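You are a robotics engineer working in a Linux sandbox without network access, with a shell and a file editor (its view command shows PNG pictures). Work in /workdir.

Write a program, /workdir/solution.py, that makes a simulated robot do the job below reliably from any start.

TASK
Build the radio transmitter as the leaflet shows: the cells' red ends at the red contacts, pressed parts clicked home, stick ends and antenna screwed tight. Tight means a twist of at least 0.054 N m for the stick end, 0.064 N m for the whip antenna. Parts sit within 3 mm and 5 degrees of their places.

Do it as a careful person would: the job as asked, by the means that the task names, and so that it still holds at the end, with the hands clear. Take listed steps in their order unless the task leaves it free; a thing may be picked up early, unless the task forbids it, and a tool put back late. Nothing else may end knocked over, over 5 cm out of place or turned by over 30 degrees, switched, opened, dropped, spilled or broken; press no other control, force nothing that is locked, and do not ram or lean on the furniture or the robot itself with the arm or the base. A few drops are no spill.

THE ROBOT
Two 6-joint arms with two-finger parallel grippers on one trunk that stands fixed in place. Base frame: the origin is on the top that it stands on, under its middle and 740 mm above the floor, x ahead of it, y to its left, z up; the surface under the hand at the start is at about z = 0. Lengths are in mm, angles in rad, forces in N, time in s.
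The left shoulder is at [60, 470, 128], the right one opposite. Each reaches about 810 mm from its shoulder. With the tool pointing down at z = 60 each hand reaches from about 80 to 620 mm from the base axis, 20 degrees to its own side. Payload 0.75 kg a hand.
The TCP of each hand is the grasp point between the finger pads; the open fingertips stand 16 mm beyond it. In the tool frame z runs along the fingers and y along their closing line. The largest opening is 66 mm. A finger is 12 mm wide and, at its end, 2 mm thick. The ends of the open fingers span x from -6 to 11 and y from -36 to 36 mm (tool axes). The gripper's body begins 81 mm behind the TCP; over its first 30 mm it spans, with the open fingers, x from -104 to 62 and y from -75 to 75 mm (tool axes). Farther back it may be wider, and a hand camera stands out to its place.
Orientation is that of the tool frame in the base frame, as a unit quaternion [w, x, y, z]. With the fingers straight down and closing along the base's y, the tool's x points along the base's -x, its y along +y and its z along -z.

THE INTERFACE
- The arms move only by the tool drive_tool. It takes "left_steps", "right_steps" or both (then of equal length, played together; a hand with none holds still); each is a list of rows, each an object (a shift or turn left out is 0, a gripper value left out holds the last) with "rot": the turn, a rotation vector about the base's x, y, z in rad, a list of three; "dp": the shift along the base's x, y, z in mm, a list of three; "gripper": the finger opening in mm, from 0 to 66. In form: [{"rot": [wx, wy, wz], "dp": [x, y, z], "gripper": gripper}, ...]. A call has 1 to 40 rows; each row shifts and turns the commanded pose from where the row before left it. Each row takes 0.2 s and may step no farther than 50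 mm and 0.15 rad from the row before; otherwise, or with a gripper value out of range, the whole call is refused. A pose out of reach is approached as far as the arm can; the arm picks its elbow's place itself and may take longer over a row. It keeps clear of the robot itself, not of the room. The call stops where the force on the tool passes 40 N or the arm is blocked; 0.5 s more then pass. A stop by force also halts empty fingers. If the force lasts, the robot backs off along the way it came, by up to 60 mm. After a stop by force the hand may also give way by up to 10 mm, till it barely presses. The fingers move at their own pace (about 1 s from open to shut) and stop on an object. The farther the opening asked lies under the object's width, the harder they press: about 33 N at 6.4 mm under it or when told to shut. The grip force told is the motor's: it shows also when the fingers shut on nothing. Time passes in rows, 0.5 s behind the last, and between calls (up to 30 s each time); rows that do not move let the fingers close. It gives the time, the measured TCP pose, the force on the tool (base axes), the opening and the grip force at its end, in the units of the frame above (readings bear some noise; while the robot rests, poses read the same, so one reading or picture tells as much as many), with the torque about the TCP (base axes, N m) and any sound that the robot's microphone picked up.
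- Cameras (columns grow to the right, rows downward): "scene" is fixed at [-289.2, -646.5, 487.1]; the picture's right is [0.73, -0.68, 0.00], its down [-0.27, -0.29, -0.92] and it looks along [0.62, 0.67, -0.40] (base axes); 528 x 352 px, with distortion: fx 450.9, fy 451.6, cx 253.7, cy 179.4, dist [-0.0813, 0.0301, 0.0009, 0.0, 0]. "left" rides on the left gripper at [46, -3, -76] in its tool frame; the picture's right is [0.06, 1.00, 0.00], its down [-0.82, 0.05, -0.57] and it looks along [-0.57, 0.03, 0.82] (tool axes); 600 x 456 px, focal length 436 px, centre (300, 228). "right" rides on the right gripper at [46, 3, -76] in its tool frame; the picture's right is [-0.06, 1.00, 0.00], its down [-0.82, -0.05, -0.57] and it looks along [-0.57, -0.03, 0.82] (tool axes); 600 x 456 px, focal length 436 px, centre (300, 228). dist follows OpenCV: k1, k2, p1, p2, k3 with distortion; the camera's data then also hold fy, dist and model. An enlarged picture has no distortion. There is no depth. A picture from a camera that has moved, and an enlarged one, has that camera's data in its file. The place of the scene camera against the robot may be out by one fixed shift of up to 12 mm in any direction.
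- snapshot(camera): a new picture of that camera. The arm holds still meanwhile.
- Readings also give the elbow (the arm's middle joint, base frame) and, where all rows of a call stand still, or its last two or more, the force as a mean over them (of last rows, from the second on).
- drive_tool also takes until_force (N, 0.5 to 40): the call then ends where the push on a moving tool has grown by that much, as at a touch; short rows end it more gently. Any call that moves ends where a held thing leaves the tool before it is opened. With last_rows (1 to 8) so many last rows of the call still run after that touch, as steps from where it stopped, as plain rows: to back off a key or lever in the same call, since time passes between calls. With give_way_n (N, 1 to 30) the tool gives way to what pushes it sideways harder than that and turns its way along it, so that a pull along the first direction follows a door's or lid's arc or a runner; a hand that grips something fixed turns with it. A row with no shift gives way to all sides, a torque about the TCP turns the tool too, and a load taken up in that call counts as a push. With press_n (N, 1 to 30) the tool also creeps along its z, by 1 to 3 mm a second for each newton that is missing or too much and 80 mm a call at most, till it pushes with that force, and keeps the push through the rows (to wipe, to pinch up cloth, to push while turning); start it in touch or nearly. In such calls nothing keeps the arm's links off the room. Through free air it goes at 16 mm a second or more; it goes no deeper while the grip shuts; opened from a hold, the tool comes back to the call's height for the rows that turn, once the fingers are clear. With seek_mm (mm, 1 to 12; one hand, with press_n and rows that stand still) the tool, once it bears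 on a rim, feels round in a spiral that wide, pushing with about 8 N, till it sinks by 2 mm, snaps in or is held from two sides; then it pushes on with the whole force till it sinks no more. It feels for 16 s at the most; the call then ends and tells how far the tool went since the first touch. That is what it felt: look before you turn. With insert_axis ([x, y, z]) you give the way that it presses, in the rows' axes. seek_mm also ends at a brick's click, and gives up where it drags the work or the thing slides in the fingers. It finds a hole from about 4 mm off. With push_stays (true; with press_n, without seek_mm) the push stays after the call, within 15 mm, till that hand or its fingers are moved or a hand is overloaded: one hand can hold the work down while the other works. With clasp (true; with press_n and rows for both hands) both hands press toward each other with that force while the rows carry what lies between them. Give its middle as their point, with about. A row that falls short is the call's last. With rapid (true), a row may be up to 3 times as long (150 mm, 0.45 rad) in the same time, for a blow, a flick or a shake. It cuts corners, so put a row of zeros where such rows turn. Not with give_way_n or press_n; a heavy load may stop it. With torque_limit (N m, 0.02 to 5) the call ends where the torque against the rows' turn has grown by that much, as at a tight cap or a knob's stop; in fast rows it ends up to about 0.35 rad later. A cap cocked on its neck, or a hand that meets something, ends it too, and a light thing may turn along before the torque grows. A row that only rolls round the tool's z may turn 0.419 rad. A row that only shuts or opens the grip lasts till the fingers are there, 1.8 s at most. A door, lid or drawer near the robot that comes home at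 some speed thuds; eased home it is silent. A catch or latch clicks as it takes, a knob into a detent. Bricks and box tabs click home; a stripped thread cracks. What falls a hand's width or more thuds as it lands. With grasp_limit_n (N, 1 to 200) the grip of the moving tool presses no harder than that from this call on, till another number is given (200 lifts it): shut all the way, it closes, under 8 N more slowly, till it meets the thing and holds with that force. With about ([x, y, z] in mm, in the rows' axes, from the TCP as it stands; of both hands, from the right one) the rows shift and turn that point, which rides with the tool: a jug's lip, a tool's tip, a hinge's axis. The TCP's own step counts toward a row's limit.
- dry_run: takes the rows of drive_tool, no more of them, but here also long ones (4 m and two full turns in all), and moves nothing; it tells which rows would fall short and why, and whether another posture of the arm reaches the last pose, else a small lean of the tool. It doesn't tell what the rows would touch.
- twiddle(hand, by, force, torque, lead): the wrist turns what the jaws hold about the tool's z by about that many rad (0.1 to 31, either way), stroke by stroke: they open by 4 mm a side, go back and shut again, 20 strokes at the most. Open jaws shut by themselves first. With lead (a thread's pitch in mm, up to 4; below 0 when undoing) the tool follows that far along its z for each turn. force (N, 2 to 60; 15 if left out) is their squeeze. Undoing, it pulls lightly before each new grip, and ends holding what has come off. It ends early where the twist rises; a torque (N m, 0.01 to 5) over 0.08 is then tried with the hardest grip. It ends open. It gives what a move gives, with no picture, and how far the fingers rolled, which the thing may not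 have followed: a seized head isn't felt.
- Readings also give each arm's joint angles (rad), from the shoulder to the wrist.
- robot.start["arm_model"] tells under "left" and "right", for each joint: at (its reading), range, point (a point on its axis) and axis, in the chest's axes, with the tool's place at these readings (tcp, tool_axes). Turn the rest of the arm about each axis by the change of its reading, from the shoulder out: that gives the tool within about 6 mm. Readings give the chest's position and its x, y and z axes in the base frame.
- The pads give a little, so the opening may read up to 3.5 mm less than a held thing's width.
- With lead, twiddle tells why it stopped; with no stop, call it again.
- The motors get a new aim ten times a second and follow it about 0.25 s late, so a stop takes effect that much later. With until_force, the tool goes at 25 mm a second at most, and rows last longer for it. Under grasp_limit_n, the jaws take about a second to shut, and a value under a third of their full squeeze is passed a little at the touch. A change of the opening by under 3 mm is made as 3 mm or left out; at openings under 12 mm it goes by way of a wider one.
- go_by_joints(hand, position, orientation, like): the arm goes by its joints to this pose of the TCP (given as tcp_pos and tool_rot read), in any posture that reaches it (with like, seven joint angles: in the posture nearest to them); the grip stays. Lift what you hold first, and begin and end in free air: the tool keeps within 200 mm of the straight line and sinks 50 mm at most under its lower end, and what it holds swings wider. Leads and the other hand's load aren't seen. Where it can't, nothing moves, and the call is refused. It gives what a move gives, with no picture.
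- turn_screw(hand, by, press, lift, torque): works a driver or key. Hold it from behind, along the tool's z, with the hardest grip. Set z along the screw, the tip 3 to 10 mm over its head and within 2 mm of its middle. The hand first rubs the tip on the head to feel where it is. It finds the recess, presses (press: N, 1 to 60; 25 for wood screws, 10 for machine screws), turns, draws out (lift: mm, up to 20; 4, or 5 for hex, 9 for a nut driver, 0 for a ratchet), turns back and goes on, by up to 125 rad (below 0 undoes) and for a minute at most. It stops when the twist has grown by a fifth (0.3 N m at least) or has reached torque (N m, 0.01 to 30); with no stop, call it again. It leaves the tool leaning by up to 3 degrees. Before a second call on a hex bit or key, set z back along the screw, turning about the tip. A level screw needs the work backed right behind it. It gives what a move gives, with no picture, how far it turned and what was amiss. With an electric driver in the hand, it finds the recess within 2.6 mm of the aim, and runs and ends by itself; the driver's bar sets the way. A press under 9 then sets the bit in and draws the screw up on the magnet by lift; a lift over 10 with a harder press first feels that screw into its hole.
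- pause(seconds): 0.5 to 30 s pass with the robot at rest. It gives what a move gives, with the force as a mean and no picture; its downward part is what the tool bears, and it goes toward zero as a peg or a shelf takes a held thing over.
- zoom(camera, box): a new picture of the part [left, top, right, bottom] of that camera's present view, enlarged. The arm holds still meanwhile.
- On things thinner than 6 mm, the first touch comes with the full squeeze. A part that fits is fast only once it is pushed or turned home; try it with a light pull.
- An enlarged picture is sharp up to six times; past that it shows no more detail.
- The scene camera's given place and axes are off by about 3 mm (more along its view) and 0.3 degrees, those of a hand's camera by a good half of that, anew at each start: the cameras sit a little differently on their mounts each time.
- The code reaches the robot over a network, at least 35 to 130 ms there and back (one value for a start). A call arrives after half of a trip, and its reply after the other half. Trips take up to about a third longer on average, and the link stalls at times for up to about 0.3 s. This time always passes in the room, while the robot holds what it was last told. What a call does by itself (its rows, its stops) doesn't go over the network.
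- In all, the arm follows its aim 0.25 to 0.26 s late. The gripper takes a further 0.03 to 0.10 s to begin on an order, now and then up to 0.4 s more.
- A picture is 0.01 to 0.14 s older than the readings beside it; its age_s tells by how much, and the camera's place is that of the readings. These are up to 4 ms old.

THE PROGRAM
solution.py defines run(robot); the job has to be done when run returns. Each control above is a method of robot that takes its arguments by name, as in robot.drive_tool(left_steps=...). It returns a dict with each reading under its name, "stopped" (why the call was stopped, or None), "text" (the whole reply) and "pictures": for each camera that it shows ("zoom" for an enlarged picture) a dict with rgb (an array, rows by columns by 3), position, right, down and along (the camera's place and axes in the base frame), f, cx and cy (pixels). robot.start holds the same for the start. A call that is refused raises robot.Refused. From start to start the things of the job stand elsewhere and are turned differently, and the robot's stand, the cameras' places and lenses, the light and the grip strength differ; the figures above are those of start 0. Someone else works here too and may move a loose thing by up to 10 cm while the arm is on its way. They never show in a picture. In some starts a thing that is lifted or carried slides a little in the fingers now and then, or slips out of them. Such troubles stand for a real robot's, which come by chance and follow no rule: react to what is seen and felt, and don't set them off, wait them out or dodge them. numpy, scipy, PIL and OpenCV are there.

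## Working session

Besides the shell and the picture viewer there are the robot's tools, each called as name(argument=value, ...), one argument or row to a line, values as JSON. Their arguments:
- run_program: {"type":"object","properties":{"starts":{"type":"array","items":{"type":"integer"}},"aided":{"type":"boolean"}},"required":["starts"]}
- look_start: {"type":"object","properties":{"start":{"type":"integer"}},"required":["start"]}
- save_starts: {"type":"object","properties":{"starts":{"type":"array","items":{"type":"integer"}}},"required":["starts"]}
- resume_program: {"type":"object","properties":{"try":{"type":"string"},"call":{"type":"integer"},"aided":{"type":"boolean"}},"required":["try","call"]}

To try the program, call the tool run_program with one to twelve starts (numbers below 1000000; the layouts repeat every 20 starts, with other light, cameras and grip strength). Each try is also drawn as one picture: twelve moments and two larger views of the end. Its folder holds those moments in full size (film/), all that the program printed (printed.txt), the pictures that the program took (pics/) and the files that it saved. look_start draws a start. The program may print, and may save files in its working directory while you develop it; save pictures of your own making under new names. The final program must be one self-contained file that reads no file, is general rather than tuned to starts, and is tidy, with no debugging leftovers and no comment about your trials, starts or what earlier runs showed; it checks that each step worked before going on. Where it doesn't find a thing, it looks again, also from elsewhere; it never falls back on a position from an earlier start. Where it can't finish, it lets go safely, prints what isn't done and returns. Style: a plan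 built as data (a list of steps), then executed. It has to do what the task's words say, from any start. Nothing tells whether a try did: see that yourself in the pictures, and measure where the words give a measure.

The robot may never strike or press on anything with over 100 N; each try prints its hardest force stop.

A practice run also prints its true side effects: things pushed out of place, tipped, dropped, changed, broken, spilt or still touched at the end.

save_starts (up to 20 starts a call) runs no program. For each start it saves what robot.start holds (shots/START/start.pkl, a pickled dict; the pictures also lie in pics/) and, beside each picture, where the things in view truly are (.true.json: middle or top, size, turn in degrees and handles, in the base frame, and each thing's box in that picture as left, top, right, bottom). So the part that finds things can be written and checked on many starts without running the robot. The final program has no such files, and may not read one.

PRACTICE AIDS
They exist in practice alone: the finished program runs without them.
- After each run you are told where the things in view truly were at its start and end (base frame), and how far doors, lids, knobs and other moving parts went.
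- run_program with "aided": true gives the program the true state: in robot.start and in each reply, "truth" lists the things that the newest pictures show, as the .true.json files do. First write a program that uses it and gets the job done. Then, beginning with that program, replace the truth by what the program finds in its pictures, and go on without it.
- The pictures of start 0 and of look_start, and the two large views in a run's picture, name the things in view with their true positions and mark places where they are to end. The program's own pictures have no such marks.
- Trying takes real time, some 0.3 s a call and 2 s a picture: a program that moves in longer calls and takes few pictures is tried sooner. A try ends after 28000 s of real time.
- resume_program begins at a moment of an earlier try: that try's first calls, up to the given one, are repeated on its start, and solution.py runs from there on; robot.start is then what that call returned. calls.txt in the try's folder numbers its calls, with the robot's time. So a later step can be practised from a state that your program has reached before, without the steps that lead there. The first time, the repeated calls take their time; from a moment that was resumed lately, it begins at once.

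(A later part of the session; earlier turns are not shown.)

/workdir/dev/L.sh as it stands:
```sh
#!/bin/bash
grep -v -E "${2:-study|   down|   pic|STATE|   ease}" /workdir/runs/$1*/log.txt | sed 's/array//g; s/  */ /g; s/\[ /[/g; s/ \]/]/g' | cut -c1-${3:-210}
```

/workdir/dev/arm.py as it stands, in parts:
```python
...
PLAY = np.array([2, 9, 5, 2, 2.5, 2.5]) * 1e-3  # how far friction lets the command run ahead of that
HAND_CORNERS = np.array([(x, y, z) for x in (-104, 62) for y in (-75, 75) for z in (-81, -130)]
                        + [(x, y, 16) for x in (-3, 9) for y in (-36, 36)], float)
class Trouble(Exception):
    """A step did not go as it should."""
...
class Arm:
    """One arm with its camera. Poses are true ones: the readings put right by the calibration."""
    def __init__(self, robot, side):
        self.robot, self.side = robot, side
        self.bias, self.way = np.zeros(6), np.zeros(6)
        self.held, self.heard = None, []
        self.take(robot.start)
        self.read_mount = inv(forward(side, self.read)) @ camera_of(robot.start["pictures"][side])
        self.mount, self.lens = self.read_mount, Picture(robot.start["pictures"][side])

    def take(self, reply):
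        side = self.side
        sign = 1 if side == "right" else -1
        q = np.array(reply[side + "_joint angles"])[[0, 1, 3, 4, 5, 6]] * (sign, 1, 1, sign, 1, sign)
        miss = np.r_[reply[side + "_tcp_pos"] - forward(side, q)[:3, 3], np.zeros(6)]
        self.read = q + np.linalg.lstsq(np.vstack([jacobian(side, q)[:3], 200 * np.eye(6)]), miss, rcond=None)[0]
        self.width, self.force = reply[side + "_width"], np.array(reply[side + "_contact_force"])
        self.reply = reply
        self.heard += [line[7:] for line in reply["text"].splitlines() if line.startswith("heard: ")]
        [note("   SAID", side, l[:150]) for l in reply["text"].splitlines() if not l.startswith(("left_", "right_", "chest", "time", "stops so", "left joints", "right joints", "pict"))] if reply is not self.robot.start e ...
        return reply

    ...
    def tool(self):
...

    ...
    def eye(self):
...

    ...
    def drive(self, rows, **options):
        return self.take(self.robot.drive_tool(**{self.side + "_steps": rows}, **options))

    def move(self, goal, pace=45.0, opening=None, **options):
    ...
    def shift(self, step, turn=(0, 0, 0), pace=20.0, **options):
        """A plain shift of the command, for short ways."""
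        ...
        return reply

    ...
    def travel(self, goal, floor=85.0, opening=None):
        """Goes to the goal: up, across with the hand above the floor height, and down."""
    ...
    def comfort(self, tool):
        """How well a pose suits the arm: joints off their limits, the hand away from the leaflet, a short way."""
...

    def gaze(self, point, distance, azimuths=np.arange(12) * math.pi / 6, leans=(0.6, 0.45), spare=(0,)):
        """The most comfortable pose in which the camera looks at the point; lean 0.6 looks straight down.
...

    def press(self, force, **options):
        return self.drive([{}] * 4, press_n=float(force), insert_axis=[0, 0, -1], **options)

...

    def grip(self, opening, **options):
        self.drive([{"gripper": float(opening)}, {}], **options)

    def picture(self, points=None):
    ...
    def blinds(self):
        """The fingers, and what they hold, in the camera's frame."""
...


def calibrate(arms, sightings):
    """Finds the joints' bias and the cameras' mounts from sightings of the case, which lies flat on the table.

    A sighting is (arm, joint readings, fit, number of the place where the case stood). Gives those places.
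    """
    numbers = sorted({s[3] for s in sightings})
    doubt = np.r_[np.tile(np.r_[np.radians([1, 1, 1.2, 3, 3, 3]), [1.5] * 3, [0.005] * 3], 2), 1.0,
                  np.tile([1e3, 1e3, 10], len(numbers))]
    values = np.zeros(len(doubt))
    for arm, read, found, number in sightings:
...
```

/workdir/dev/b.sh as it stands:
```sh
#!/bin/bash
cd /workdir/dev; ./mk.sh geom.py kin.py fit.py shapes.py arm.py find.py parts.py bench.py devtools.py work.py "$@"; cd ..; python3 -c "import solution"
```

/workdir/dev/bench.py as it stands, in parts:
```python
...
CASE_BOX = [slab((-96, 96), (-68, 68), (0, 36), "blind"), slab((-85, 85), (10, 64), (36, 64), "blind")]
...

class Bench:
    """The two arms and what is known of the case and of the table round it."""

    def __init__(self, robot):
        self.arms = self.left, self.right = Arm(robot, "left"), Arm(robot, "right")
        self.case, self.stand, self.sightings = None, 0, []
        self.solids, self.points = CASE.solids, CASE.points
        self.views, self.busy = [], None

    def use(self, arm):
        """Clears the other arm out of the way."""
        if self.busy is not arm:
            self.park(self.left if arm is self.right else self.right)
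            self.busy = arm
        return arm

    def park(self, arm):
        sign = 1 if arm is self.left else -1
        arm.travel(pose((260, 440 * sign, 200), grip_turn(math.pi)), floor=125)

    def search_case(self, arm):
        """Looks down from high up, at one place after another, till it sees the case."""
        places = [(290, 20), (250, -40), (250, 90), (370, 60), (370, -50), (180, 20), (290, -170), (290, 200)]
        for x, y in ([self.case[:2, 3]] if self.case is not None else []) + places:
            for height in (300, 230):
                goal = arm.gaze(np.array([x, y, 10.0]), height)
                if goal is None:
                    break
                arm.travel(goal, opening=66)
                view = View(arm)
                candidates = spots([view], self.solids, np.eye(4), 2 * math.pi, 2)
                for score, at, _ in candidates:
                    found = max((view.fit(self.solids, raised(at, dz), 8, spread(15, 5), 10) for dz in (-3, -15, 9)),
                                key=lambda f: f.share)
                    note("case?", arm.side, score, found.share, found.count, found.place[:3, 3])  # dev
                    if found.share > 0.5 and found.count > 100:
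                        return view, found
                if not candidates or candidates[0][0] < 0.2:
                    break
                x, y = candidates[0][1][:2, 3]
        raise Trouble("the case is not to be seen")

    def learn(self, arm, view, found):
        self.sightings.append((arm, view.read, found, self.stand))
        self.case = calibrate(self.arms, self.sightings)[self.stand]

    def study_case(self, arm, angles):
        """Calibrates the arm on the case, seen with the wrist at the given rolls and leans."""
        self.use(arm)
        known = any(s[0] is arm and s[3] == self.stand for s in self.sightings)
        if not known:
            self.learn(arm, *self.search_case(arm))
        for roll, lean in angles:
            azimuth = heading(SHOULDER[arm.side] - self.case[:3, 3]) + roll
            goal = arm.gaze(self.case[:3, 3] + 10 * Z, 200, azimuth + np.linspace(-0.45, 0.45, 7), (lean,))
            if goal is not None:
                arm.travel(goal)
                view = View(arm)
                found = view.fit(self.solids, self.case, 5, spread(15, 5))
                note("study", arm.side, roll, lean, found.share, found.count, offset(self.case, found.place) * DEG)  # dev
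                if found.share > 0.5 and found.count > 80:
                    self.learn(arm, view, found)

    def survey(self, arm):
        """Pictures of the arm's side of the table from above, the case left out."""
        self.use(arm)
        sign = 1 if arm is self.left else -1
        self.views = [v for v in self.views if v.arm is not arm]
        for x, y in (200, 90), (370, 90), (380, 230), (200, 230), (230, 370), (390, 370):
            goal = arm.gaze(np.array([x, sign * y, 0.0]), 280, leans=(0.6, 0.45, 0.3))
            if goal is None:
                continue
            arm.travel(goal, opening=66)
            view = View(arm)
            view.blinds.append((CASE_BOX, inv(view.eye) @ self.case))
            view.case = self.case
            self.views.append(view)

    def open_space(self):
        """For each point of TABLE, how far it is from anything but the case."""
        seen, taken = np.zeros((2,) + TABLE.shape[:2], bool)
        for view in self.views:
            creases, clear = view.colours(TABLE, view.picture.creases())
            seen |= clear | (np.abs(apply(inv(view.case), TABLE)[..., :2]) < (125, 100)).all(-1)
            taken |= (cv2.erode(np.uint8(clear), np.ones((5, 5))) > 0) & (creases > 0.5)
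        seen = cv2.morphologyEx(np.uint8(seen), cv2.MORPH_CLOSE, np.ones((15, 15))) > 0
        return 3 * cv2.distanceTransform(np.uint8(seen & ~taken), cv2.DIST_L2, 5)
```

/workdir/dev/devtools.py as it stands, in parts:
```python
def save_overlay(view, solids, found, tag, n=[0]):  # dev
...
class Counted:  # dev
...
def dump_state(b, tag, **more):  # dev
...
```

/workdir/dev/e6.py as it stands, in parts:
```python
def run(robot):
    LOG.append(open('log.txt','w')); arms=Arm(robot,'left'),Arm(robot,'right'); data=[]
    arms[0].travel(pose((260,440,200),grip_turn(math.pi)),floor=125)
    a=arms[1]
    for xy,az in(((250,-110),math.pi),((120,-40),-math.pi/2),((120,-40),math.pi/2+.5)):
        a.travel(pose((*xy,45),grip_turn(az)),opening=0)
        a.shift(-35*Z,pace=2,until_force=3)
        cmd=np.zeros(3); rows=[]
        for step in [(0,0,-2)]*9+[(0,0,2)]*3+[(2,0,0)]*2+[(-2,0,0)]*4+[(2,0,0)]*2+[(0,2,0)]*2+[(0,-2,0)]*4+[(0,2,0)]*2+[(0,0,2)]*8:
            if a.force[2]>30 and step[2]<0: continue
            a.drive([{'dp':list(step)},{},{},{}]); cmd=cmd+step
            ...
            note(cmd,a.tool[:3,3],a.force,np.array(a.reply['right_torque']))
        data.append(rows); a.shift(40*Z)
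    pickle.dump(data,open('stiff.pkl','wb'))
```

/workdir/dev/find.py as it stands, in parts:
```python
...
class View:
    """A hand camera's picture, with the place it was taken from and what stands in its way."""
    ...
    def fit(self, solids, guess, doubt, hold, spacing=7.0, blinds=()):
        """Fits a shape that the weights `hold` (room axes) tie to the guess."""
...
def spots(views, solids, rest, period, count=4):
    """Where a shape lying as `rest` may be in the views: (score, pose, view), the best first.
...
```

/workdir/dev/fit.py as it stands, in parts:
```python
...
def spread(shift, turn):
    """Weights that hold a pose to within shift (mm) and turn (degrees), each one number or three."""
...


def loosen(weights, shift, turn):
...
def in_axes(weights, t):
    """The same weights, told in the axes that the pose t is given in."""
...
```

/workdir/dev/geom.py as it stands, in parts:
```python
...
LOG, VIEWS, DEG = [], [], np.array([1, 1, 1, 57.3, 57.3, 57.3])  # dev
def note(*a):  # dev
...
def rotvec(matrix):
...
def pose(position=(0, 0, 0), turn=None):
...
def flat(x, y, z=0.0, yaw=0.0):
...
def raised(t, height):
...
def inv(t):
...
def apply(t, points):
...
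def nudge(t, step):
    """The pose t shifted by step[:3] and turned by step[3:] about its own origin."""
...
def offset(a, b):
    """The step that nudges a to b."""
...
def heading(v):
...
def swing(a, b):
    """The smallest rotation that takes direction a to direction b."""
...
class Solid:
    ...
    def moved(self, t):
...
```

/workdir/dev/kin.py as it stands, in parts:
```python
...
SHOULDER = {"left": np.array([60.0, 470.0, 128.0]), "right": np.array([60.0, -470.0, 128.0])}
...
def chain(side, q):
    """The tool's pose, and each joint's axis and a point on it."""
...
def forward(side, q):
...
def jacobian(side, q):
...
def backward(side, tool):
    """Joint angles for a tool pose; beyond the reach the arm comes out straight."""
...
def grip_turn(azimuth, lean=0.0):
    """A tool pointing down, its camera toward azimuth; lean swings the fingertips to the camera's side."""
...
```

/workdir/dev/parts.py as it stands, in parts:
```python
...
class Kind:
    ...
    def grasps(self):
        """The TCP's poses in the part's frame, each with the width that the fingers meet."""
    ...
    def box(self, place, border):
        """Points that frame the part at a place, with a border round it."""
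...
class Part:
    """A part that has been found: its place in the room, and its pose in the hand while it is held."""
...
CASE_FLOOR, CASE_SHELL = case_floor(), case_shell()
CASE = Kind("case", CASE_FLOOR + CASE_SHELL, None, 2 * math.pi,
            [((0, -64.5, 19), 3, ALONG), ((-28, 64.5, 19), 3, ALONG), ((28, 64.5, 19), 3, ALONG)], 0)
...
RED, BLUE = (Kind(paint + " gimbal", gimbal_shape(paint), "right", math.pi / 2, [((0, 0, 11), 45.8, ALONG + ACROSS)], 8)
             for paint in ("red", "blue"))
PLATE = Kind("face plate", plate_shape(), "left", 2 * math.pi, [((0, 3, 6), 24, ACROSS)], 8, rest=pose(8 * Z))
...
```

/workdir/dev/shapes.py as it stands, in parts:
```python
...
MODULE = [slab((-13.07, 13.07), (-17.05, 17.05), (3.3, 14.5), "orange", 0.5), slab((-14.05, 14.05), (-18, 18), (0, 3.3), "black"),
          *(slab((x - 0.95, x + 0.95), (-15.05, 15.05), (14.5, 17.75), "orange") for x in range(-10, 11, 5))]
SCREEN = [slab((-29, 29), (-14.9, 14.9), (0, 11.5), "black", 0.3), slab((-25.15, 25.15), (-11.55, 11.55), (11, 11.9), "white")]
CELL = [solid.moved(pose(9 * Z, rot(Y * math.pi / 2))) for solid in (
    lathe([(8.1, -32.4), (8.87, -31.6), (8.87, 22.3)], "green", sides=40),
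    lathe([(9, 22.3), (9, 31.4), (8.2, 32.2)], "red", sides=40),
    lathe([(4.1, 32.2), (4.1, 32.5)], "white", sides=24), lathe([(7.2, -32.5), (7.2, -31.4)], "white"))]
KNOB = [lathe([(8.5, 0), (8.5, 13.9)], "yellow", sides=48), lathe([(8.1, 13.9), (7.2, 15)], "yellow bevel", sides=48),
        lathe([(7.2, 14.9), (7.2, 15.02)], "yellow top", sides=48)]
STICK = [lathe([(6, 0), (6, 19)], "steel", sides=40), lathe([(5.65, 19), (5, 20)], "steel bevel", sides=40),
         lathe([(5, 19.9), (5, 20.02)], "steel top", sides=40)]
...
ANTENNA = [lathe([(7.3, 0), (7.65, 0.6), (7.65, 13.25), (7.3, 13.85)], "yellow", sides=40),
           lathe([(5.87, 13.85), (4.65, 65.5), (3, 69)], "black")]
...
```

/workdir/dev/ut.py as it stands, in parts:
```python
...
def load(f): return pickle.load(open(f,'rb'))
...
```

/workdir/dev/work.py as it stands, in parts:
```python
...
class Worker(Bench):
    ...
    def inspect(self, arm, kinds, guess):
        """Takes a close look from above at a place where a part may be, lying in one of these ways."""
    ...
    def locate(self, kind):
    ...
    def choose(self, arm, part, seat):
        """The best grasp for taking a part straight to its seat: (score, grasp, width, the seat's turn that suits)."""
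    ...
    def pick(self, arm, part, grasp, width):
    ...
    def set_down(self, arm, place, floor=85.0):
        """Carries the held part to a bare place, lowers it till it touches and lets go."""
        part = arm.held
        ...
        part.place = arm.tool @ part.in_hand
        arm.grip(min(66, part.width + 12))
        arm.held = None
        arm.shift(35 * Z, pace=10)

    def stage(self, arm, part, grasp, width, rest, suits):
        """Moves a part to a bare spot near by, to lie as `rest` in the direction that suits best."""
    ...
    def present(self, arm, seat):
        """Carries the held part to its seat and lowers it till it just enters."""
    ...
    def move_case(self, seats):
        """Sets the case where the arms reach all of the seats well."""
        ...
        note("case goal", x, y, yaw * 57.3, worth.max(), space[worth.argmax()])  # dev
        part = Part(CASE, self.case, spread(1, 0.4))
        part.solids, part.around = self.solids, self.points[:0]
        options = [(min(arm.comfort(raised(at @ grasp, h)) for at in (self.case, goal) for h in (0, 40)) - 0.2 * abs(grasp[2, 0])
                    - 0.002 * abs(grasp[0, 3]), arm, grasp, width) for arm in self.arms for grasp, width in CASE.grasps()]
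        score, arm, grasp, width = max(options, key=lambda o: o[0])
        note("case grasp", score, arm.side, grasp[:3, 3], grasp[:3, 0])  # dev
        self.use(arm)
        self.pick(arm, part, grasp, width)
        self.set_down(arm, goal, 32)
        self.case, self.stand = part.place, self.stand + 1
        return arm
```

run_program(
  starts=[0],
  aided=true,
)

```text
start 0: the program crashed; ended at 65 s after 43 calls; force stops 0; side effects: none; picture: runs/019_start0/film.png
truly, at the start (base frame, mm): transmitter case middle [273.0, 32.0, 22.0], turned 84.0 degrees; red gimbal middle [395.0, -198.0, 28.0], turned -90.0 degrees; blue gimbal middle [318.0, -327.0, 28.0], turned 140.0 degrees; face plate middle [303.0, 302.0, 19.0], turned -74.0 degrees; screen middle [181.0, 314.0, 12.0], turned -74.0 degrees; radio module middle [225.0, 193.0, 14.0], turned 120.0 degrees; stick end middle [325.0, -185.0, 16.0], turned -90.0 degrees; trim knob middle [238.0, -260.0, 13.0], turned 175.0 degrees; round cell middle [169.0, -178.0, 9.0], turned 76.0 degrees; stick end middle [341.0, -229.0, 12.0], turned -171.0 degrees; trim knob middle [433.0, -356.0, 13.0], turned -27.0 degrees; round cell middle [166.0, -311.0, 9.0], turned -83.0 degrees; whip antenna middle [395.0, -344.0, 40.0], turned -90.0 degrees; transmitter leaflet middle [562.0, -17.0, 133.0], turned -90.0 degrees; gimbal tray middle [325.0, -263.0, 8.0], turned -90.0 degrees; face plate tray middle [268.0, 292.0, 7.0], turned -74.0 degrees
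truly, at the end (base frame, mm): transmitter case middle [273.0, 32.0, 22.0], turned 84.0 degrees; red gimbal middle [395.0, -198.0, 28.0], turned -90.0 degrees; blue gimbal middle [318.0, -327.0, 28.0], turned 140.0 degrees; face plate middle [303.0, 302.0, 19.0], turned -74.0 degrees; screen middle [181.0, 314.0, 12.0], turned -74.0 degrees; radio module middle [225.0, 193.0, 14.0], turned 120.0 degrees; stick end middle [325.0, -185.0, 16.0], turned -90.0 degrees; trim knob middle [238.0, -260.0, 13.0], turned 175.0 degrees; round cell middle [169.0, -178.0, 9.0], turned 76.0 degrees; stick end middle [341.0, -229.0, 12.0], turned -171.0 degrees; trim knob middle [433.0, -356.0, 13.0], turned -27.0 degrees; round cell middle [166.0, -311.0, 9.0], turned -83.0 degrees; whip antenna middle [395.0, -344.0, 40.0], turned -90.0 degrees; face plate tray middle [268.0, 292.0, 7.0], turned -74.0 degrees; gimbal tray middle [325.0, -263.0, 8.0], turned -90.0 degrees; transmitter leaflet middle [562.0, -17.0, 133.0], turned -90.0 degrees
Traceback (most recent call last):
  File "solution.py", line 1292, in run
    a.travel(pose((*xy,45),grip_turn(az)),opening=0)
    ~~~~~~~~^^^^^^^^^^^^^^^^^^^^^^^^^^^^^^^^^^^^^^^^
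  File "solution.py", line 602, in travel
    raise Trouble("the %s hand was held up on its way" % self.side)
<run_path>.Trouble: the right hand was held up on its way
```

```bash
cd /workdir; dev/L.sh 019 xxx 250
```

```text
 SAID right stopped in row 19 (right hand): the force on the tool changed by as much as was asked; the commanded pose now lies on the row's line, as far along as 
[0. 0. -2.] [249.7 -109.74 15.22] [-0.8 -1.1 2.1] [-0.08 0.04 0.04]
[0. 0. -4.] [249.7 -109.74 15.22] [0.5 0. 9.6] [-0.21 0.08 0.02]
[0. 0. -6.] [249.7 -109.74 15.22] [-2.9 -3.9 12.5] [-0.25 0.14 0.]
[0. 0. -8.] [249.75 -109.65 15.17] [-2.1 -4.9 14.1] [-0.27 0.12 0.05]
[0. 0. -10.] [249.65 -109.71 15.2] [-1.5 -5.4 17.6] [-0.23 0.18 0.02]
[0. 0. -12.] [249.55 -109.75 15.34] [-5. -9.8 24.4] [-0.28 0.26 -0.02]
[0. 0. -14.] [249.54 -109.76 15.31] [-5.4 -11.9 28.6] [-0.32 0.27 0.03]
[0. 0. -16.] [249.56 -109.81 15.32] [-6.3 -12.1 30.9] [-0.34 0.31 0.06]
[0. 0. -14.] [249.56 -109.73 15.33] [-7.7 -12.8 25.6] [-0.15 0.19 0.05]
[0. 0. -12.] [249.56 -109.73 15.33] [-7.2 -12.9 21.1] [-0.02 0.11 0.08]
[0. 0. -10.] [249.58 -109.69 15.18] [-6.1 -12.1 18.7] [0.04 0.09 0.07]
[2. 0. -10.] [249.56 -109.73 15.21] [-7.2 -12.2 16.7] [0.04 0.08 0.]
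[4. 0. -10.] [249.65 -109.65 15.21] [-8.7 -12.9 17.8] [0.07 0.03 -0.01]
[2. 0. -10.] [249.63 -109.64 15.21] [-7.6 -12.5 19.8] [0. 0.09 0.]
[0. 0. -10.] [249.62 -109.74 15.27] [-3.8 -7.4 20.1] [-0.22 0.28 0.01]
[-2. 0. -10.] [249.65 -109.83 15.26] [-2.5 -6.1 19.1] [-0.21 0.25 0.03]
[-4. 0. -10.] [249.51 -109.78 15.2] [-0.5 -4.2 17.6] [-0.19 0.33 0.05]
[-2. 0. -10.] [249.58 -109.77 15.17] [-2.4 -6.3 17.5] [-0.17 0.31 0.04]
[0. 0. -10.] [249.58 -109.69 15.18] [-5.8 -8.4 19.4] [-0.1 0.21 0.06]
[0. 2. -10.] [249.57 -109.71 15.27] [-7.1 -15.1 20.1] [0.09 0.1 0.01]
[0. 4. -10.] [249.58 -109.6 15.34] [-7.9 -18.3 21.1] [0.03 0.12 0.02]
[0. 2. -10.] [249.58 -109.6 15.34] [-5.8 -13.7 18.7] [-0.01 0.1 0.01]
[0. 0. -10.] [249.57 -109.7 15.31] [-3.1 -6.9 18.7] [-0.23 0.22 0.06]
[0. -2. -10.] [249.57 -109.8 15.2] [-1.3 -2.6 17.9] [-0.23 0.2 0.07]
[0. -4. -10.] [249.43 -109.69 15.33] [-2.4 -1.8 16.4] [-0.22 0.26 0.03]
[0. -2. -10.] [249.43 -109.69 15.33] [-3.7 -6.1 15.5] [-0.03 0.16 0.03]
[0. 0. -10.] [249.43 -109.69 15.33] [-5.2 -11.3 18.2] [0.07 0.14 0.03]
[0. 0. -8.] [249.43 -109.69 15.21] [-4.6 -7.3 10.9] [0.14 0.06 0.]
[0. 0. -6.] [249.54 -109.64 15.22] [-3.9 -6.7 9.4] [0.15 0.02 0.02]
[0. 0. -4.] [249.53 -109.66 15.18] [-3.5 -5.7 5.3] [0.16 -0.02 -0.01]
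[0. 0. -2.] [249.23 -110.17 15.18] [-2.6 -4. 0.9] [0.18 -0.03 -0.02]
[0. 0. 0.] [249.52 -111.29 15.48] [-2.6 -5.9 0.4] [0.15 -0.03 -0.05]
[0. 0. 2.] [249.41 -111.42 16.] [-2.5 -4. -0.8] [0.16 0. -0.01]
[0. 0. 4.] [249.07 -112.09 16.33] [-0.7 -2.9 -1.4] [0.18 -0.04 -0.01]
[0. 0. 6.] [249.2 -112.17 17.01] [-0.5 -1.7 -3.2] [0.2 -0.06 -0.04]
 SAID right right hand out of reach, approached as far as the arm can: row 9 (row 9: the arm would meet the robot's body; short by 4.0 mm and 0.035 rad)
 SAID right right hand out of reach, approached as far as the arm can: row 1 (row 1: the arm would meet the robot's body; short by 19.0 mm and 0.105 rad)
travel short right None [-36.34 19.79 -60.62 -0. -0. 0.44]
```

```bash
cd /workdir/dev; cat > k7.py <<'E'
from kin import *
import re
rows=[[float(v) for v in re.findall(r'-?\d+\.?\d*',l)] for l in open('../runs/019_start0/log.txt') if l.startswith('[')]
r=np.array(rows); cmd,pos,F,T=r[:,:3],r[:,3:6],r[:,6:9],r[:,9:]
q=backward('right',pose(pos[0],grip_turn(math.pi))); J=jacobian('right',q)
dq=np.linalg.solve(J,np.c_[cmd-(pos-pos[0]),0*cmd].T).T
tau=-(np.c_[F,T*1000]@J)/1000
for j in range(6):
    A=np.c_[dq[:,j],np.ones(len(dq))]; s,res,*_=np.linalg.lstsq(A,tau[:,j],rcond=None); print(j,s,np.std(A@s-tau[:,j]),np.ptp(tau[:,j]))
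A=np.c_[cmd-pos,np.ones(len(cmd))]; print(np.linalg.lstsq(A,F,rcond=None)[0])
E
python3 k7.py
```

```text
0 [81.6   0.01] 0.21048380667874045 1.2825879999999996
1 [326.41  -0.21] 1.2792779162306405 11.891118397326682
2 [139.39  -0.6 ] 0.9167324428088992 5.266225341301123
3 [-0.   -0.05] 0.13003779215203543 0.49381123887275286
4 [45.94 -0.83] 0.7848194585789606 3.8560323889319688
5 [0.93 0.02] 0.03131728196066736 0.1299999999999999
[[  -1.14   -1.34    0.03]
 [  -0.8    -2.25    0.83]
 [   0.42    0.86   -1.85]
 [-191.53  -74.02 -111.83]]
```

```bash
cd /workdir/dev; sed -i 's/for xy,az in(((250,-110),math.pi),((120,-40),-math.pi\/2),((120,-40),math.pi\/2+.5)):/for xy,az in(((250,-110),math.pi),((180,-10),-math.pi\/2),((370,-70),math.pi\/2+1)):/' e6.py; sed -i "s/data.append(rows); a.shift(40\*Z)/data.append(rows); pickle.dump(data,open('stiff.pkl','wb')); a.shift(40*Z)/" e6.py; ./b.sh e6.py
```

```text
(no output)
```

run_program(
  starts=[0],
  aided=true,
)

```text
start 0: the program ran to its end; ended at 186 s after 122 calls; force stops 0; side effects: none; picture: runs/020_start0/film.png
truly, at the start (base frame, mm): transmitter case middle [273.0, 32.0, 22.0], turned 84.0 degrees; red gimbal middle [395.0, -198.0, 28.0], turned -90.0 degrees; blue gimbal middle [318.0, -327.0, 28.0], turned 140.0 degrees; face plate middle [303.0, 302.0, 19.0], turned -74.0 degrees; screen middle [181.0, 314.0, 12.0], turned -74.0 degrees; radio module middle [225.0, 193.0, 14.0], turned 120.0 degrees; stick end middle [325.0, -185.0, 16.0], turned -90.0 degrees; trim knob middle [238.0, -260.0, 13.0], turned 175.0 degrees; round cell middle [169.0, -178.0, 9.0], turned 76.0 degrees; stick end middle [341.0, -229.0, 12.0], turned -171.0 degrees; trim knob middle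 [433.0, -356.0, 13.0], turned -27.0 degrees; round cell middle [166.0, -311.0, 9.0], turned -83.0 degrees; whip antenna middle [395.0, -344.0, 40.0], turned -90.0 degrees; transmitter leaflet middle [562.0, -17.0, 133.0], turned -90.0 degrees; gimbal tray middle [325.0, -263.0, 8.0], turned -90.0 degrees; face plate tray middle [268.0, 292.0, 7.0], turned -74.0 degrees
truly, at the end (base frame, mm): transmitter case middle [273.0, 32.0, 22.0], turned 84.0 degrees; red gimbal middle [395.0, -198.0, 28.0], turned -90.0 degrees; blue gimbal middle [318.0, -327.0, 28.0], turned 140.0 degrees; face plate middle [303.0, 302.0, 19.0], turned -74.0 degrees; screen middle [181.0, 314.0, 12.0], turned -74.0 degrees; radio module middle [225.0, 193.0, 14.0], turned 120.0 degrees; stick end middle [325.0, -185.0, 16.0], turned -90.0 degrees; trim knob middle [238.0, -260.0, 13.0], turned 175.0 degrees; round cell middle [169.0, -178.0, 9.0], turned 76.0 degrees; stick end middle [341.0, -229.0, 12.0], turned -171.0 degrees; trim knob middle [433.0, -356.0, 13.0], turned -27.0 degrees; round cell middle [166.0, -311.0, 9.0], turned -83.0 degrees; whip antenna middle [395.0, -344.0, 40.0], turned -90.0 degrees; transmitter leaflet middle [562.0, -17.0, 133.0], turned -90.0 degrees; gimbal tray middle [325.0, -263.0, 8.0], turned -90.0 degrees; face plate tray middle [268.0, 292.0, 7.0], turned -74.0 degrees
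```

```bash
cd /workdir/dev; cat > k7.py <<'E'
from kin import *
for rows in pickle.load(open('../runs/020_start0/stiff.pkl','rb')):
    cmd,q,F,T=map(np.array,zip(*rows)); J=jacobian('right',q[0]); p0=forward('right',q[0])
    dq=np.array([backward('right',pose(c)@p0) for c in cmd])-q
    tau=-(np.c_[F,T*1000]@J)/1000; print(p0[:3,3],q[0],np.ptp(q,axis=0)*1000)
    for j in range(6):
        A=np.c_[dq[:,j],np.ones(len(dq))]; s,res,*_=np.linalg.lstsq(A,tau[:,j],rcond=None); print(' ',j,s,np.std(A@s-tau[:,j]).round(2),np.ptp(tau[:,j]).round(2))
    print(F[7], J[:3]@np.diag(1/np.array([80,330,200,15,40,10.]))@J[2]/1000)
E
python3 k7.py
```

```text
[ 249.72 -109.33   15.36] [1.09 0.36 1.82 0.   0.96 1.09] [ 1.76  8.2  14.22  5.55 32.99  7.  ]
  0 [57.64  0.01] 0.24 1.45
  1 [275.56  -0.3 ] 1.28 12.57
  2 [245.73   0.37] 0.5 5.33
  3 [30.31  0.05] 0.1 0.53
  4 [56.58 -1.11] 0.77 3.73
  5 [1.66 0.  ] 0.03 0.11
[ -6.6 -13.5  32.5] [0.28 0.53 0.8 ]
[178.88  -9.    16.26] [ 1.32  0.55  1.48 -0.    1.11 -0.25] [ 0.98 11.01 21.49  1.83 36.51  7.  ]
  0 [82.45  0.13] 0.24 1.31
  1 [292.36  -0.49] 1.51 11.78
  2 [284.33   0.18] 0.65 5.82
  3 [85.68 -0.07] 0.09 0.51
  4 [56.14 -1.15] 0.83 3.69
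  5 [ 1.74 -0.04] 0.02 0.08
[ -3.2 -11.1  24.2] [0.15 0.59 1.04]
[371.3  -70.92  15.  ] [0.91 0.65 1.33 0.   1.16 1.48] [ 1.51 11.11 20.93  3.93 33.13  7.  ]
  0 [100.81   0.22] 0.3 1.69
  1 [246.08   0.24] 1.94 10.99
  2 [259.35   1.01] 0.89 6.3
  3 [43.34 -0.13] 0.12 0.61
  4 [46.81 -1.21] 1.02 4.52
  5 [-0.31 -0.05] 0.03 0.12
[ -9.1 -10.9  20.2] [0.38 0.49 1.16]
```

```bash
cd /workdir/dev; python3 - <<'E'
s=open('arm.py').read()
old=s[s.index("    def press(self, force, **options):"):s.index("    def grip(self, opening")]
new='''    def press(self, bottom, most):
        """Pushes straight down till something clicks, the force reads `most` or the TCP is down at `bottom`.

        Under the load the soft joints would let the tool drift and lean, so the command is led against that.
        The push is taken off again. Gives the TCP's height under the load.
        """
        slope, up = jacobian(self.side, self.read), np.eye(6)[2]
        give = slope @ (slope[2] / STIFFNESS)
        give /= give[2]
        lag = led = blocked = 0.0
        self.heard = []
        while lag < 45 and not self.heard and self.force[2] < most and self.tool[2, 3] > bottom:
            height, down = self.tool[2, 3], 1.5 + blocked
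            step = -down * up - (give - up) * (lag + blocked * down - led)
            led = lag + blocked * down
            if self.drive([{"dp": list(step[:3]), "rot": list(step[3:])}, {}, {}])["stopped"]:
                return self.tool[2, 3]
            blocked = np.clip(1 - (height - self.tool[2, 3]) / down, 0, 1)
            lag = max(0.0, lag + down - (height - self.tool[2, 3]))
            note("   press", lag, self.tool[:3, 3], rotvec(swing(-Z, self.tool[:3, 2])) * 57.3, self.force, self.width)  # dev
        height, step = self.tool[2, 3], lag * up + led * (give - up)
        self.shift(step[:3], step[3:], pace=4)
        return height

'''
s=s.replace(old,new)
s=s.replace("HAND_CORNERS =","STIFFNESS = np.array([70, 265, 235, 30, 50, 10]) * 1e3  # N mm a radian\nHAND_CORNERS =",1)
open('arm.py','w').write(s)
E
cat > e7.py <<'E'
P=[(CELL,flat(-42,-38,10.3)),(CELL,flat(42,-38,10.3)),(MODULE,flat(0,16,6.5)),(RED,flat(-50,20,6.5)),(BLUE,flat(50,20,6.5)),(PLATE,flat(0,0,30)),(SCREEN,flat(0,-36,33.1)),(KNOB,flat(-74,54,35)),(KNOB,flat(74,54,35)),(STICK,flat(-50,20,42.1)),(STICK,flat(50,20,42.1)),(ANTENNA,flat(0,54,35.1))]
def run(robot):
    robot=Counted(robot); LOG.append(open('log.txt','w')); t=time.time()
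    try:
        b=Worker(robot)
        for a in b.arms: b.study_case(a,[(1.5,.5),(-1.5,.5),(0,.1),(2.4,.1),(-2.4,.1)]); b.survey(a)
        note('case',b.case[:3,3],heading(b.case[:3,0])*57.3)
        arm=b.move_case([(k.side,s) for k,s in P]); c0=b.case
        for a in sorted(b.arms,key=lambda a:a is b.right): b.study_case(a,[(1.1,0.1),(-1.1,0.1)])
        note('case',b.case[:3,3],heading(b.case[:3,0])*57.3,offset(c0,b.case)*DEG)
        for n,(kind,seat) in enumerate(P):
            note('=====',kind.name,time.time()-t); dump_state(b,n)
            if kind is STICK: break
            arm,part=b.locate(kind); score,grasp,width,seat2=b.choose(arm,part,seat)
            s2,g2,w2=b.grasps(arm,part)[0]
            if score<s2-.25:
                part=b.inspect(arm,[kind],b.stage(arm,part,g2,w2,kind.rest,lambda p:0)); score,grasp,width,seat2=b.choose(arm,part,seat)
            seat=seat2; b.pick(arm,part,grasp,width); arm.heard=[]
            goal=b.present(arm,seat); note('goal',goal[:3,3])
            h=arm.press(goal[2,3]-3,33 if kind not in(RED,BLUE) else 12); note('pressed',h-goal[2,3],offset(goal,arm.tool)*DEG,arm.force,arm.width)
            arm.grip(min(66,width+6)); arm.held=None; arm.shift(35*Z,pace=10)
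            v=View(arm,kind.box(b.case@seat,25)); c=v.fit(b.solids,b.case,2,spread((2,2,.7),(.25,.25,.7)),5,[(kind.solids,b.case@seat)])
            f=v.fit(kind.solids,c.place@seat,2,spread(2,2),5,[(b.solids,c.place)]); save_overlay(v,kind.solids,f,'set')
            note('set',c.share,offset(b.case,c.place)*DEG,f.share,offset(seat,inv(c.place)@f.place)*DEG,[(x['name'],x['centre'],x['yaw'],x['foot_top_z']) for x in robot.last['truth'] if kind.name==x['name'][-len(kind.name):]])
            b.case=c.place
            b.solids=(b.solids if kind is not PLATE else b.solids[len(CASE_FLOOR):])+[s.moved(seat) for s in kind.solids]; b.points=np.vstack([b.points,apply(seat,kind.points)])
        b.survey(b.right); dump_state(b,'sticks',truth=robot.start['truth']); note(time.time()-t)
    except Exception: note(traceback.format_exc())
E
./b.sh e7.py
```

```text
(no output)
```

run_program(
  starts=[0],
  aided=true,
)

```text
start 0: the program ran to its end; ended at 93 s after 52 calls; force stops 0; side effects: none; picture: runs/021_start0/film.png
truly, at the start (base frame, mm): transmitter case middle [273.0, 32.0, 22.0], turned 84.0 degrees; red gimbal middle [395.0, -198.0, 28.0], turned -90.0 degrees; blue gimbal middle [318.0, -327.0, 28.0], turned 140.0 degrees; face plate middle [303.0, 302.0, 19.0], turned -74.0 degrees; screen middle [181.0, 314.0, 12.0], turned -74.0 degrees; radio module middle [225.0, 193.0, 14.0], turned 120.0 degrees; stick end middle [325.0, -185.0, 16.0], turned -90.0 degrees; trim knob middle [238.0, -260.0, 13.0], turned 175.0 degrees; round cell middle [169.0, -178.0, 9.0], turned 76.0 degrees; stick end middle [341.0, -229.0, 12.0], turned -171.0 degrees; trim knob middle [433.0, -356.0, 13.0], turned -27.0 degrees; round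 cell middle [166.0, -311.0, 9.0], turned -83.0 degrees; whip antenna middle [395.0, -344.0, 40.0], turned -90.0 degrees; transmitter leaflet middle [562.0, -17.0, 133.0], turned -90.0 degrees; gimbal tray middle [325.0, -263.0, 8.0], turned -90.0 degrees; face plate tray middle [268.0, 292.0, 7.0], turned -74.0 degrees
truly, at the end (base frame, mm): transmitter case middle [198.0, 36.0, 22.0], turned 85.0 degrees; red gimbal middle [395.0, -198.0, 28.0], turned -90.0 degrees; blue gimbal middle [318.0, -327.0, 28.0], turned 140.0 degrees; face plate middle [303.0, 302.0, 19.0], turned -74.0 degrees; screen middle [181.0, 314.0, 12.0], turned -74.0 degrees; radio module middle [225.0, 193.0, 14.0], turned 120.0 degrees; trim knob middle [238.0, -260.0, 13.0], turned 175.0 degrees; round cell middle [169.0, -178.0, 9.0], turned 76.0 degrees; trim knob middle [433.0, -356.0, 13.0], turned -27.0 degrees; round cell middle [166.0, -311.0, 9.0], turned -83.0 degrees; whip antenna middle [395.0, -344.0, 40.0], turned -90.0 degrees; transmitter leaflet middle [562.0, -17.0, 133.0], turned -90.0 degrees; gimbal tray middle [325.0, -263.0, 8.0], turned -90.0 degrees; face plate tray middle [268.0, 292.0, 7.0], turned -74.0 degrees
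```

```bash
cd /workdir; dev/L.sh 021 "study" 250; cat runs/021_start0/calls.txt | tail -14 | cut -c1-200
```

```text
case? left 0.43 0.77 321 [264.74 17.71 10.42]
case? right 0.15 0.76 175 [198.56 17.1 -2.5]
case [246.62 25. 0.35] 80.52
case goal 235.0 -40.0 260.02 19.29 9.0
case grasp 0.05 left [3. -64.5 35.] [-1. 0. 0.]
hover [7. 7.] 0.01 6 [-0.02 0.27 0.09 -0.01 0.01 -0.01] [246.6 25.26 0.44] [-0. 0.01 80.51]
 pic 1
Traceback (most recent call last):
 File "solution.py", line 1308, in run
 arm=b.move_case([(k.side,s) for k,s in P]); c0=b.case
 File "solution.py", line 1297, in move_case
 self.pick(arm, part, grasp, width)
 ~~~~~~~~~^^^^^^^^^^^^^^^^^^^^^^^^^
 File "solution.py", line 1142, in pick
 raise Trouble("the %s has moved" % kind.name)
<run_path>.Trouble: the case has moved

39 73.4 s drive_tool
40 73.5 s snapshot
41 75.2 s drive_tool
42 75.3 s snapshot
43 77.1 s drive_tool
44 77.2 s snapshot
45 78.8 s drive_tool
46 78.9 s snapshot
47 80.5 s drive_tool
48 80.6 s snapshot
49 88.1 s drive_tool
50 91.3 s drive_tool
51 92.4 s drive_tool
52 92.5 s zoom
```

```bash
cd /workdir/dev; python3 - <<'E'
s=open('arm.py').read()
i=s.index("\ndef calibrate(arms, sightings):")
s=s[:i].rstrip()+'''

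    def calibrate(self):
        """Finds the joints' bias and the camera's mount from the sightings of the case, which lies flat on the table.

        Sightings are kept in one list for each place where the case stood. Gives the last of those places.
        """
        doubt = np.r_[np.radians([1, 1, 1.2, 3, 3, 3]), [1.5] * 3, [0.005] * 3, 1.0, [1e3, 1e3, 10] * len(self.sightings)]
        values, columns = np.zeros(len(doubt)), range(13, len(doubt), 3)
        for k, ((read, found), *_) in zip(columns, self.sightings):
            case = forward(self.side, read + self.bias) @ self.mount @ found.at
            values[k:k + 3] = *case[:2, 3], heading(case[:3, 0])
        for stage in range(6):
            weights, pull = np.diag(doubt ** -2.0), -values * doubt ** -2.0 * (np.arange(len(doubt)) < 13)
            for k, read, found in ((k, *sighting) for k, series in zip(columns, self.sightings) for sighting in series):
                tool, axes, points = chain(self.side, read + values[:6])
                eye = tool @ nudge(self.read_mount, values[6:12])
                case, own = eye @ found.at, tool[:3, :3].T
                slope = np.zeros((6, len(doubt)))
                slope[:, :6] = np.c_[np.cross(axes, case[:3, 3] - points), axes].T
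                slope[:3, 6:9] = own.T
                slope[:, 9:12] = np.c_[np.cross(own, case[:3, 3] - eye[:3, 3]), own].T
                slope[[2, 0, 1, 5], [12, k, k + 1, k + 2]] = -1
                miss = offset(case, flat(*values[k:k + 2], values[12], values[k + 2]))
                trust = loosen(in_axes(found.weights, eye), 0.3, 0.12)
                trust /= 1 + max(0.0, miss @ trust @ miss / 20 - 1) * (stage > 2)
                weights += slope.T @ trust @ slope
                pull += slope.T @ trust @ miss
            values += np.linalg.solve(weights, pull)
        self.bias, self.mount = values[:6], nudge(self.read_mount, values[6:12])
        return flat(*values[-3:-1], values[12], values[-1])
'''
s=s.replace("self.held, self.heard = None, []","self.held, self.heard, self.sightings = None, [], []")
s=s.replace('''    def grip(self, opening, **options):
        self.drive([{"gripper": float(opening)}, {}], **options)
''','''    def grip(self, opening):
        self.drive([{"gripper": float(opening)}, {}])

    def let_go(self, opening, lift=35.0):
        self.held = None
        self.grip(min(66, opening))
        self.shift(lift * Z, pace=10)

    def twiddle(self, angle, **options):
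        self.held = None
        return self.take(self.robot.twiddle(hand=self.side, by=angle, **options))
''')
s=s.replace('''        return self.take(self.robot.drive_tool(**{self.side + "_steps": rows}, **options))
''','''        reply = self.take(self.robot.drive_tool(**{self.side + "_steps": rows}, **options))
        if self.held and self.width < self.held.width * 0.6 - 1:
            name, self.held = self.held.kind.name, None
            raise Trouble("the %s slipped out of the fingers" % name)
        return reply
''')
open('arm.py','w').write(s)

s=open('bench.py').read()
a=s.index("class Bench:"); b=s.index("    def open_space(self):")
s=s[:a]+'''class Bench:
    """The two arms and what is known of the case and of the table round it."""

    def __init__(self, robot):
        self.arms = self.left, self.right = Arm(robot, "left"), Arm(robot, "right")
        self.case, self.solids, self.points = None, CASE.solids, CASE.points
        self.views, self.busy = [], None

    def use(self, arm):
        """Clears the other arm out of the way, and lets this one see for itself where the case is."""
        if self.busy is not arm:
            self.park(self.left if arm is self.right else self.right)
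            if arm.sightings:
                self.find_case(arm)
            self.busy = arm
        return arm

    def park(self, arm):
        arm.travel(pose((260, 440 * arm.sign, 200), grip_turn(math.pi)), floor=125)

    def find_case(self, arm):
        """Looks down from high up, at one place after another, till it sees the case."""
        places = [(290, 20), (250, -40), (250, 90), (370, 60), (370, -50), (180, 20), (290, -170), (290, 200)]
        hold = spread((15, 15, 3), (1, 1, 5)) if arm.sightings else spread(15, 5)
        for x, y in ([self.case[:2, 3]] if self.case is not None else []) + places:
            for height in (300, 280, 230):
                goal = arm.gaze(np.array([x, y, 10.0]), height, leans=(0.6, 0.45, 0.3))
                if goal is None:
                    break
                arm.travel(goal, opening=None if arm.held else 66)
                view = View(arm)
                candidates = spots([view], self.solids, np.eye(4), 2 * math.pi, 2)
                for score, at, _ in candidates:
                    found = max((view.fit(self.solids, raised(at, dz), 8, hold, 10) for dz in ((-3,) if arm.sightings else (-3, -15, 9))),
                                key=lambda f: f.share)
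                    note("case?", arm.side, score, found.share, found.count, found.place[:3, 3], heading(found.place[:3, 0]) * 57.3)  # dev
                    if found.share > 0.5 and found.count > 100:
                        self.case = flat(*found.place[:3, 3], heading(found.place[:3, 0]))
                        return view, found
                if not candidates or candidates[0][0] < 0.12:
                    break
                x, y = candidates[0][1][:2, 3]
        raise Trouble("the case is not to be seen")

    def study_case(self, arm, angles):
        """Calibrates the arm on the case, seen with the wrist at the given rolls and leans."""
        self.use(arm)
        lost = True
        for roll, lean in angles:
            if lost:
                view, found = self.find_case(arm)
                arm.sightings.append([(view.read, found)])
                self.case = arm.calibrate()
            azimuth = heading(SHOULDER[arm.side] - self.case[:3, 3]) + roll
            goal = arm.gaze(self.case[:3, 3] + 10 * Z, 200, azimuth + np.linspace(-0.45, 0.45, 7), (lean,))
            lost = False
            if goal is not None:
                arm.travel(goal)
                view = View(arm)
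                found = view.fit(self.solids, self.case, 5, spread(15, 5))
                note("study", arm.side, roll, lean, found.share, found.count, offset(self.case, found.place) * DEG)  # dev
                lost = found.share < 0.5 or found.count < 80
                if not lost:
                    arm.sightings[-1].append((view.read, found))
                    self.case = arm.calibrate()
        if lost:
            self.find_case(arm)

    def survey(self, arm):
        """Pictures of the arm's side of the table from above, the case left out."""
        self.use(arm)
        self.views = [v for v in self.views if v.arm is not arm]
        for x, y in (200, 90), (370, 90), (380, 230), (200, 230), (230, 370), (390, 370):
            goal = arm.gaze(np.array([x, arm.sign * y, 0.0]), 280, leans=(0.6, 0.45, 0.3))
            if goal is None:
                continue
            arm.travel(goal, opening=66)
            view = View(arm)
            view.blinds.append((CASE_BOX, inv(view.eye) @ self.case))
            view.case = self.case
            self.views.append(view)

'''+s[b:]
open('bench.py','w').write(s)
s=open('arm.py').read()
s=s.replace("self.robot, self.side = robot, side\n","self.robot, self.side, self.sign = robot, side, 1 if side == \"left\" else -1\n")
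s=s.replace('''        side = self.side
        sign = 1 if side == "right" else -1
''','''        side, sign = self.side, -self.sign
''')
open('arm.py','w').write(s)

s=open('work.py').read()
s=s.replace('''        arm.grip(min(66, part.width + 12))
        arm.held = None
        arm.shift(35 * Z, pace=10)
''','''        arm.let_go(part.width + 12)
''')
s=s.replace("self.case, self.stand = part.place, self.stand + 1","self.case = part.place")
open('work.py','w').write(s)
s=open('e7.py').read()
s=s.replace("arm.grip(min(66,width+6)); arm.held=None; arm.shift(35*Z,pace=10)","arm.let_go(width+6)")
open('e7.py','w').write(s)
E
./b.sh e7.py
```

```text
(no output)
```

run_program(
  starts=[0],
  aided=true,
)

```text
start 0: the program ran to its end; ended at 106 s after 56 calls; force stops 0; side effects: none; picture: runs/022_start0/film.png
truly, at the start (base frame, mm): transmitter case middle [273.0, 32.0, 22.0], turned 84.0 degrees; red gimbal middle [395.0, -198.0, 28.0], turned -90.0 degrees; blue gimbal middle [318.0, -327.0, 28.0], turned 140.0 degrees; face plate middle [303.0, 302.0, 19.0], turned -74.0 degrees; screen middle [181.0, 314.0, 12.0], turned -74.0 degrees; radio module middle [225.0, 193.0, 14.0], turned 120.0 degrees; stick end middle [325.0, -185.0, 16.0], turned -90.0 degrees; trim knob middle [238.0, -260.0, 13.0], turned 175.0 degrees; round cell middle [169.0, -178.0, 9.0], turned 76.0 degrees; stick end middle [341.0, -229.0, 12.0], turned -171.0 degrees; trim knob middle [433.0, -356.0, 13.0], turned -27.0 degrees; round cell middle [166.0, -311.0, 9.0], turned -83.0 degrees; whip antenna middle [395.0, -344.0, 40.0], turned -90.0 degrees; transmitter leaflet middle [562.0, -17.0, 133.0], turned -90.0 degrees; gimbal tray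 middle [325.0, -263.0, 8.0], turned -90.0 degrees; face plate tray middle [268.0, 292.0, 7.0], turned -74.0 degrees
truly, at the end (base frame, mm): transmitter case middle [273.0, 32.0, 22.0], turned 84.0 degrees; blue gimbal middle [318.0, -327.0, 28.0], turned 140.0 degrees; face plate middle [303.0, 302.0, 19.0], turned -74.0 degrees; screen middle [181.0, 314.0, 12.0], turned -74.0 degrees; radio module middle [225.0, 193.0, 14.0], turned 120.0 degrees; trim knob middle [238.0, -260.0, 13.0], turned 175.0 degrees; round cell middle [169.0, -178.0, 9.0], turned 76.0 degrees; trim knob middle [433.0, -356.0, 13.0], turned -27.0 degrees; round cell middle [166.0, -311.0, 9.0], turned -83.0 degrees; whip antenna middle [395.0, -344.0, 40.0], turned -90.0 degrees; transmitter leaflet middle [562.0, -17.0, 133.0], turned -90.0 degrees; gimbal tray middle [325.0, -263.0, 8.0], turned -90.0 degrees; face plate tray middle [268.0, 292.0, 7.0], turned -74.0 degrees
```

```bash
cd /workdir; dev/L.sh 022 "study|   down|   pic|   press" | tail -120
```

```text
case? left 0.43 0.77 320 [264.78 17.84 9.78] 84.31
case? right 0.38 0.76 316 [273.36 13.33 -2.81] 84.54
case [276.22 36.71 -0.06] 84.96
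case goal 260.0 -20.0 90.01 24.96 18.5907
case grasp 0.19 left [-3. -64.5 35.] [1. 0. 0.]
case? left 0.41 0.81 336 [279.74 39.46 0.47] 85.96
hover [7. 7.] 0.3 132 [1.16 1.06 -2.28 0.02 -0.05 -0.23] [277.38 37.77 -2.34] [-0.02 -0.06 84.73]
Traceback (most recent call last):
 File "solution.py", line 1316, in run
 arm=b.move_case([(k.side,s) for k,s in P]); c0=b.case
 File "solution.py", line 1305, in move_case
 self.pick(arm, part, grasp, width)
 ~~~~~~~~~^^^^^^^^^^^^^^^^^^^^^^^^^
 File "solution.py", line 1152, in pick
 raise Trouble("the %s has moved" % kind.name)
<run_path>.Trouble: the case has moved
```

```bash
cd /workdir/dev; python3 - <<'E'
s=open('work.py').read()
old=s[s.index("        part = Part(CASE, self.case, spread(1, 0.4))"):]
new='''        options = [(min(arm.comfort(raised(at @ grasp, h)) for at in (self.case, goal) for h in (0, 40)) - 0.2 * abs(grasp[2, 0])
                    - 0.002 * abs(grasp[0, 3]), arm, grasp, width) for arm in self.arms for grasp, width in CASE.grasps()]
        score, arm, grasp, width = max(options, key=lambda o: o[0])
        note("case grasp", score, arm.side, grasp[:3, 3], grasp[:3, 0])  # dev
        self.use(arm)
        part = Part(CASE, self.case, spread(1.5, 0.5))
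        part.solids, part.around = self.solids, self.points[:0]
        self.pick(arm, part, grasp, width)
        self.set_down(arm, goal, 32)
        self.case = part.place
        return arm
'''
s=s.replace(old,new)
open('work.py','w').write(s)
E
./b.sh e7.py
```

```text
(no output)
```

run_program(
  starts=[0],
  aided=true,
)

```text
start 0: the program ran to its end; ended at 683 s after 502 calls; force stops 1, the hardest at 40 N; side effects: none; picture: runs/023_start0/film.png
truly, at the start (base frame, mm): transmitter case middle [273.0, 32.0, 22.0], turned 84.0 degrees; red gimbal middle [395.0, -198.0, 28.0], turned -90.0 degrees; blue gimbal middle [318.0, -327.0, 28.0], turned 140.0 degrees; face plate middle [303.0, 302.0, 19.0], turned -74.0 degrees; screen middle [181.0, 314.0, 12.0], turned -74.0 degrees; radio module middle [225.0, 193.0, 14.0], turned 120.0 degrees; stick end middle [325.0, -185.0, 16.0], turned -90.0 degrees; trim knob middle [238.0, -260.0, 13.0], turned 175.0 degrees; round cell middle [169.0, -178.0, 9.0], turned 76.0 degrees; stick end middle [341.0, -229.0, 12.0], turned -171.0 degrees; trim knob middle [433.0, -356.0, 13.0], turned -27.0 degrees; round cell middle [166.0, -311.0, 9.0], turned -83.0 degrees; whip antenna middle [395.0, -344.0, 40.0], turned -90.0 degrees; transmitter leaflet middle [562.0, -17.0, 133.0], turned -90.0 degrees; gimbal tray middle [325.0, -263.0, 8.0], turned -90.0 degrees; face plate tray middle [268.0, 292.0, 7.0], turned -74.0 degrees
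truly, at the end (base frame, mm): transmitter case middle [251.0, -26.0, 22.0], turned 88.0 degrees; red gimbal middle [229.0, -75.0, 28.0], turned -2.0 degrees; blue gimbal middle [233.0, 25.0, 28.0], turned -2.0 degrees; face plate middle [251.0, -26.0, 36.0], turned 87.0 degrees; screen middle [286.0, -28.0, 39.0], turned -93.0 degrees; stick end middle [325.0, -185.0, 16.0], turned -90.0 degrees; trim knob middle [193.0, -98.0, 43.0], turned 169.0 degrees; stick end middle [339.0, -227.0, 11.0], turned 152.0 degrees; trim knob middle [200.0, 50.0, 43.0], turned 64.0 degrees; whip antenna middle [394.0, -344.0, 40.0], turned -90.0 degrees; gimbal tray middle [325.0, -263.0, 8.0], turned -90.0 degrees; face plate tray middle [268.0, 292.0, 7.0], turned -74.0 degrees; transmitter leaflet middle [562.0, -17.0, 133.0], turned -90.0 degrees
```

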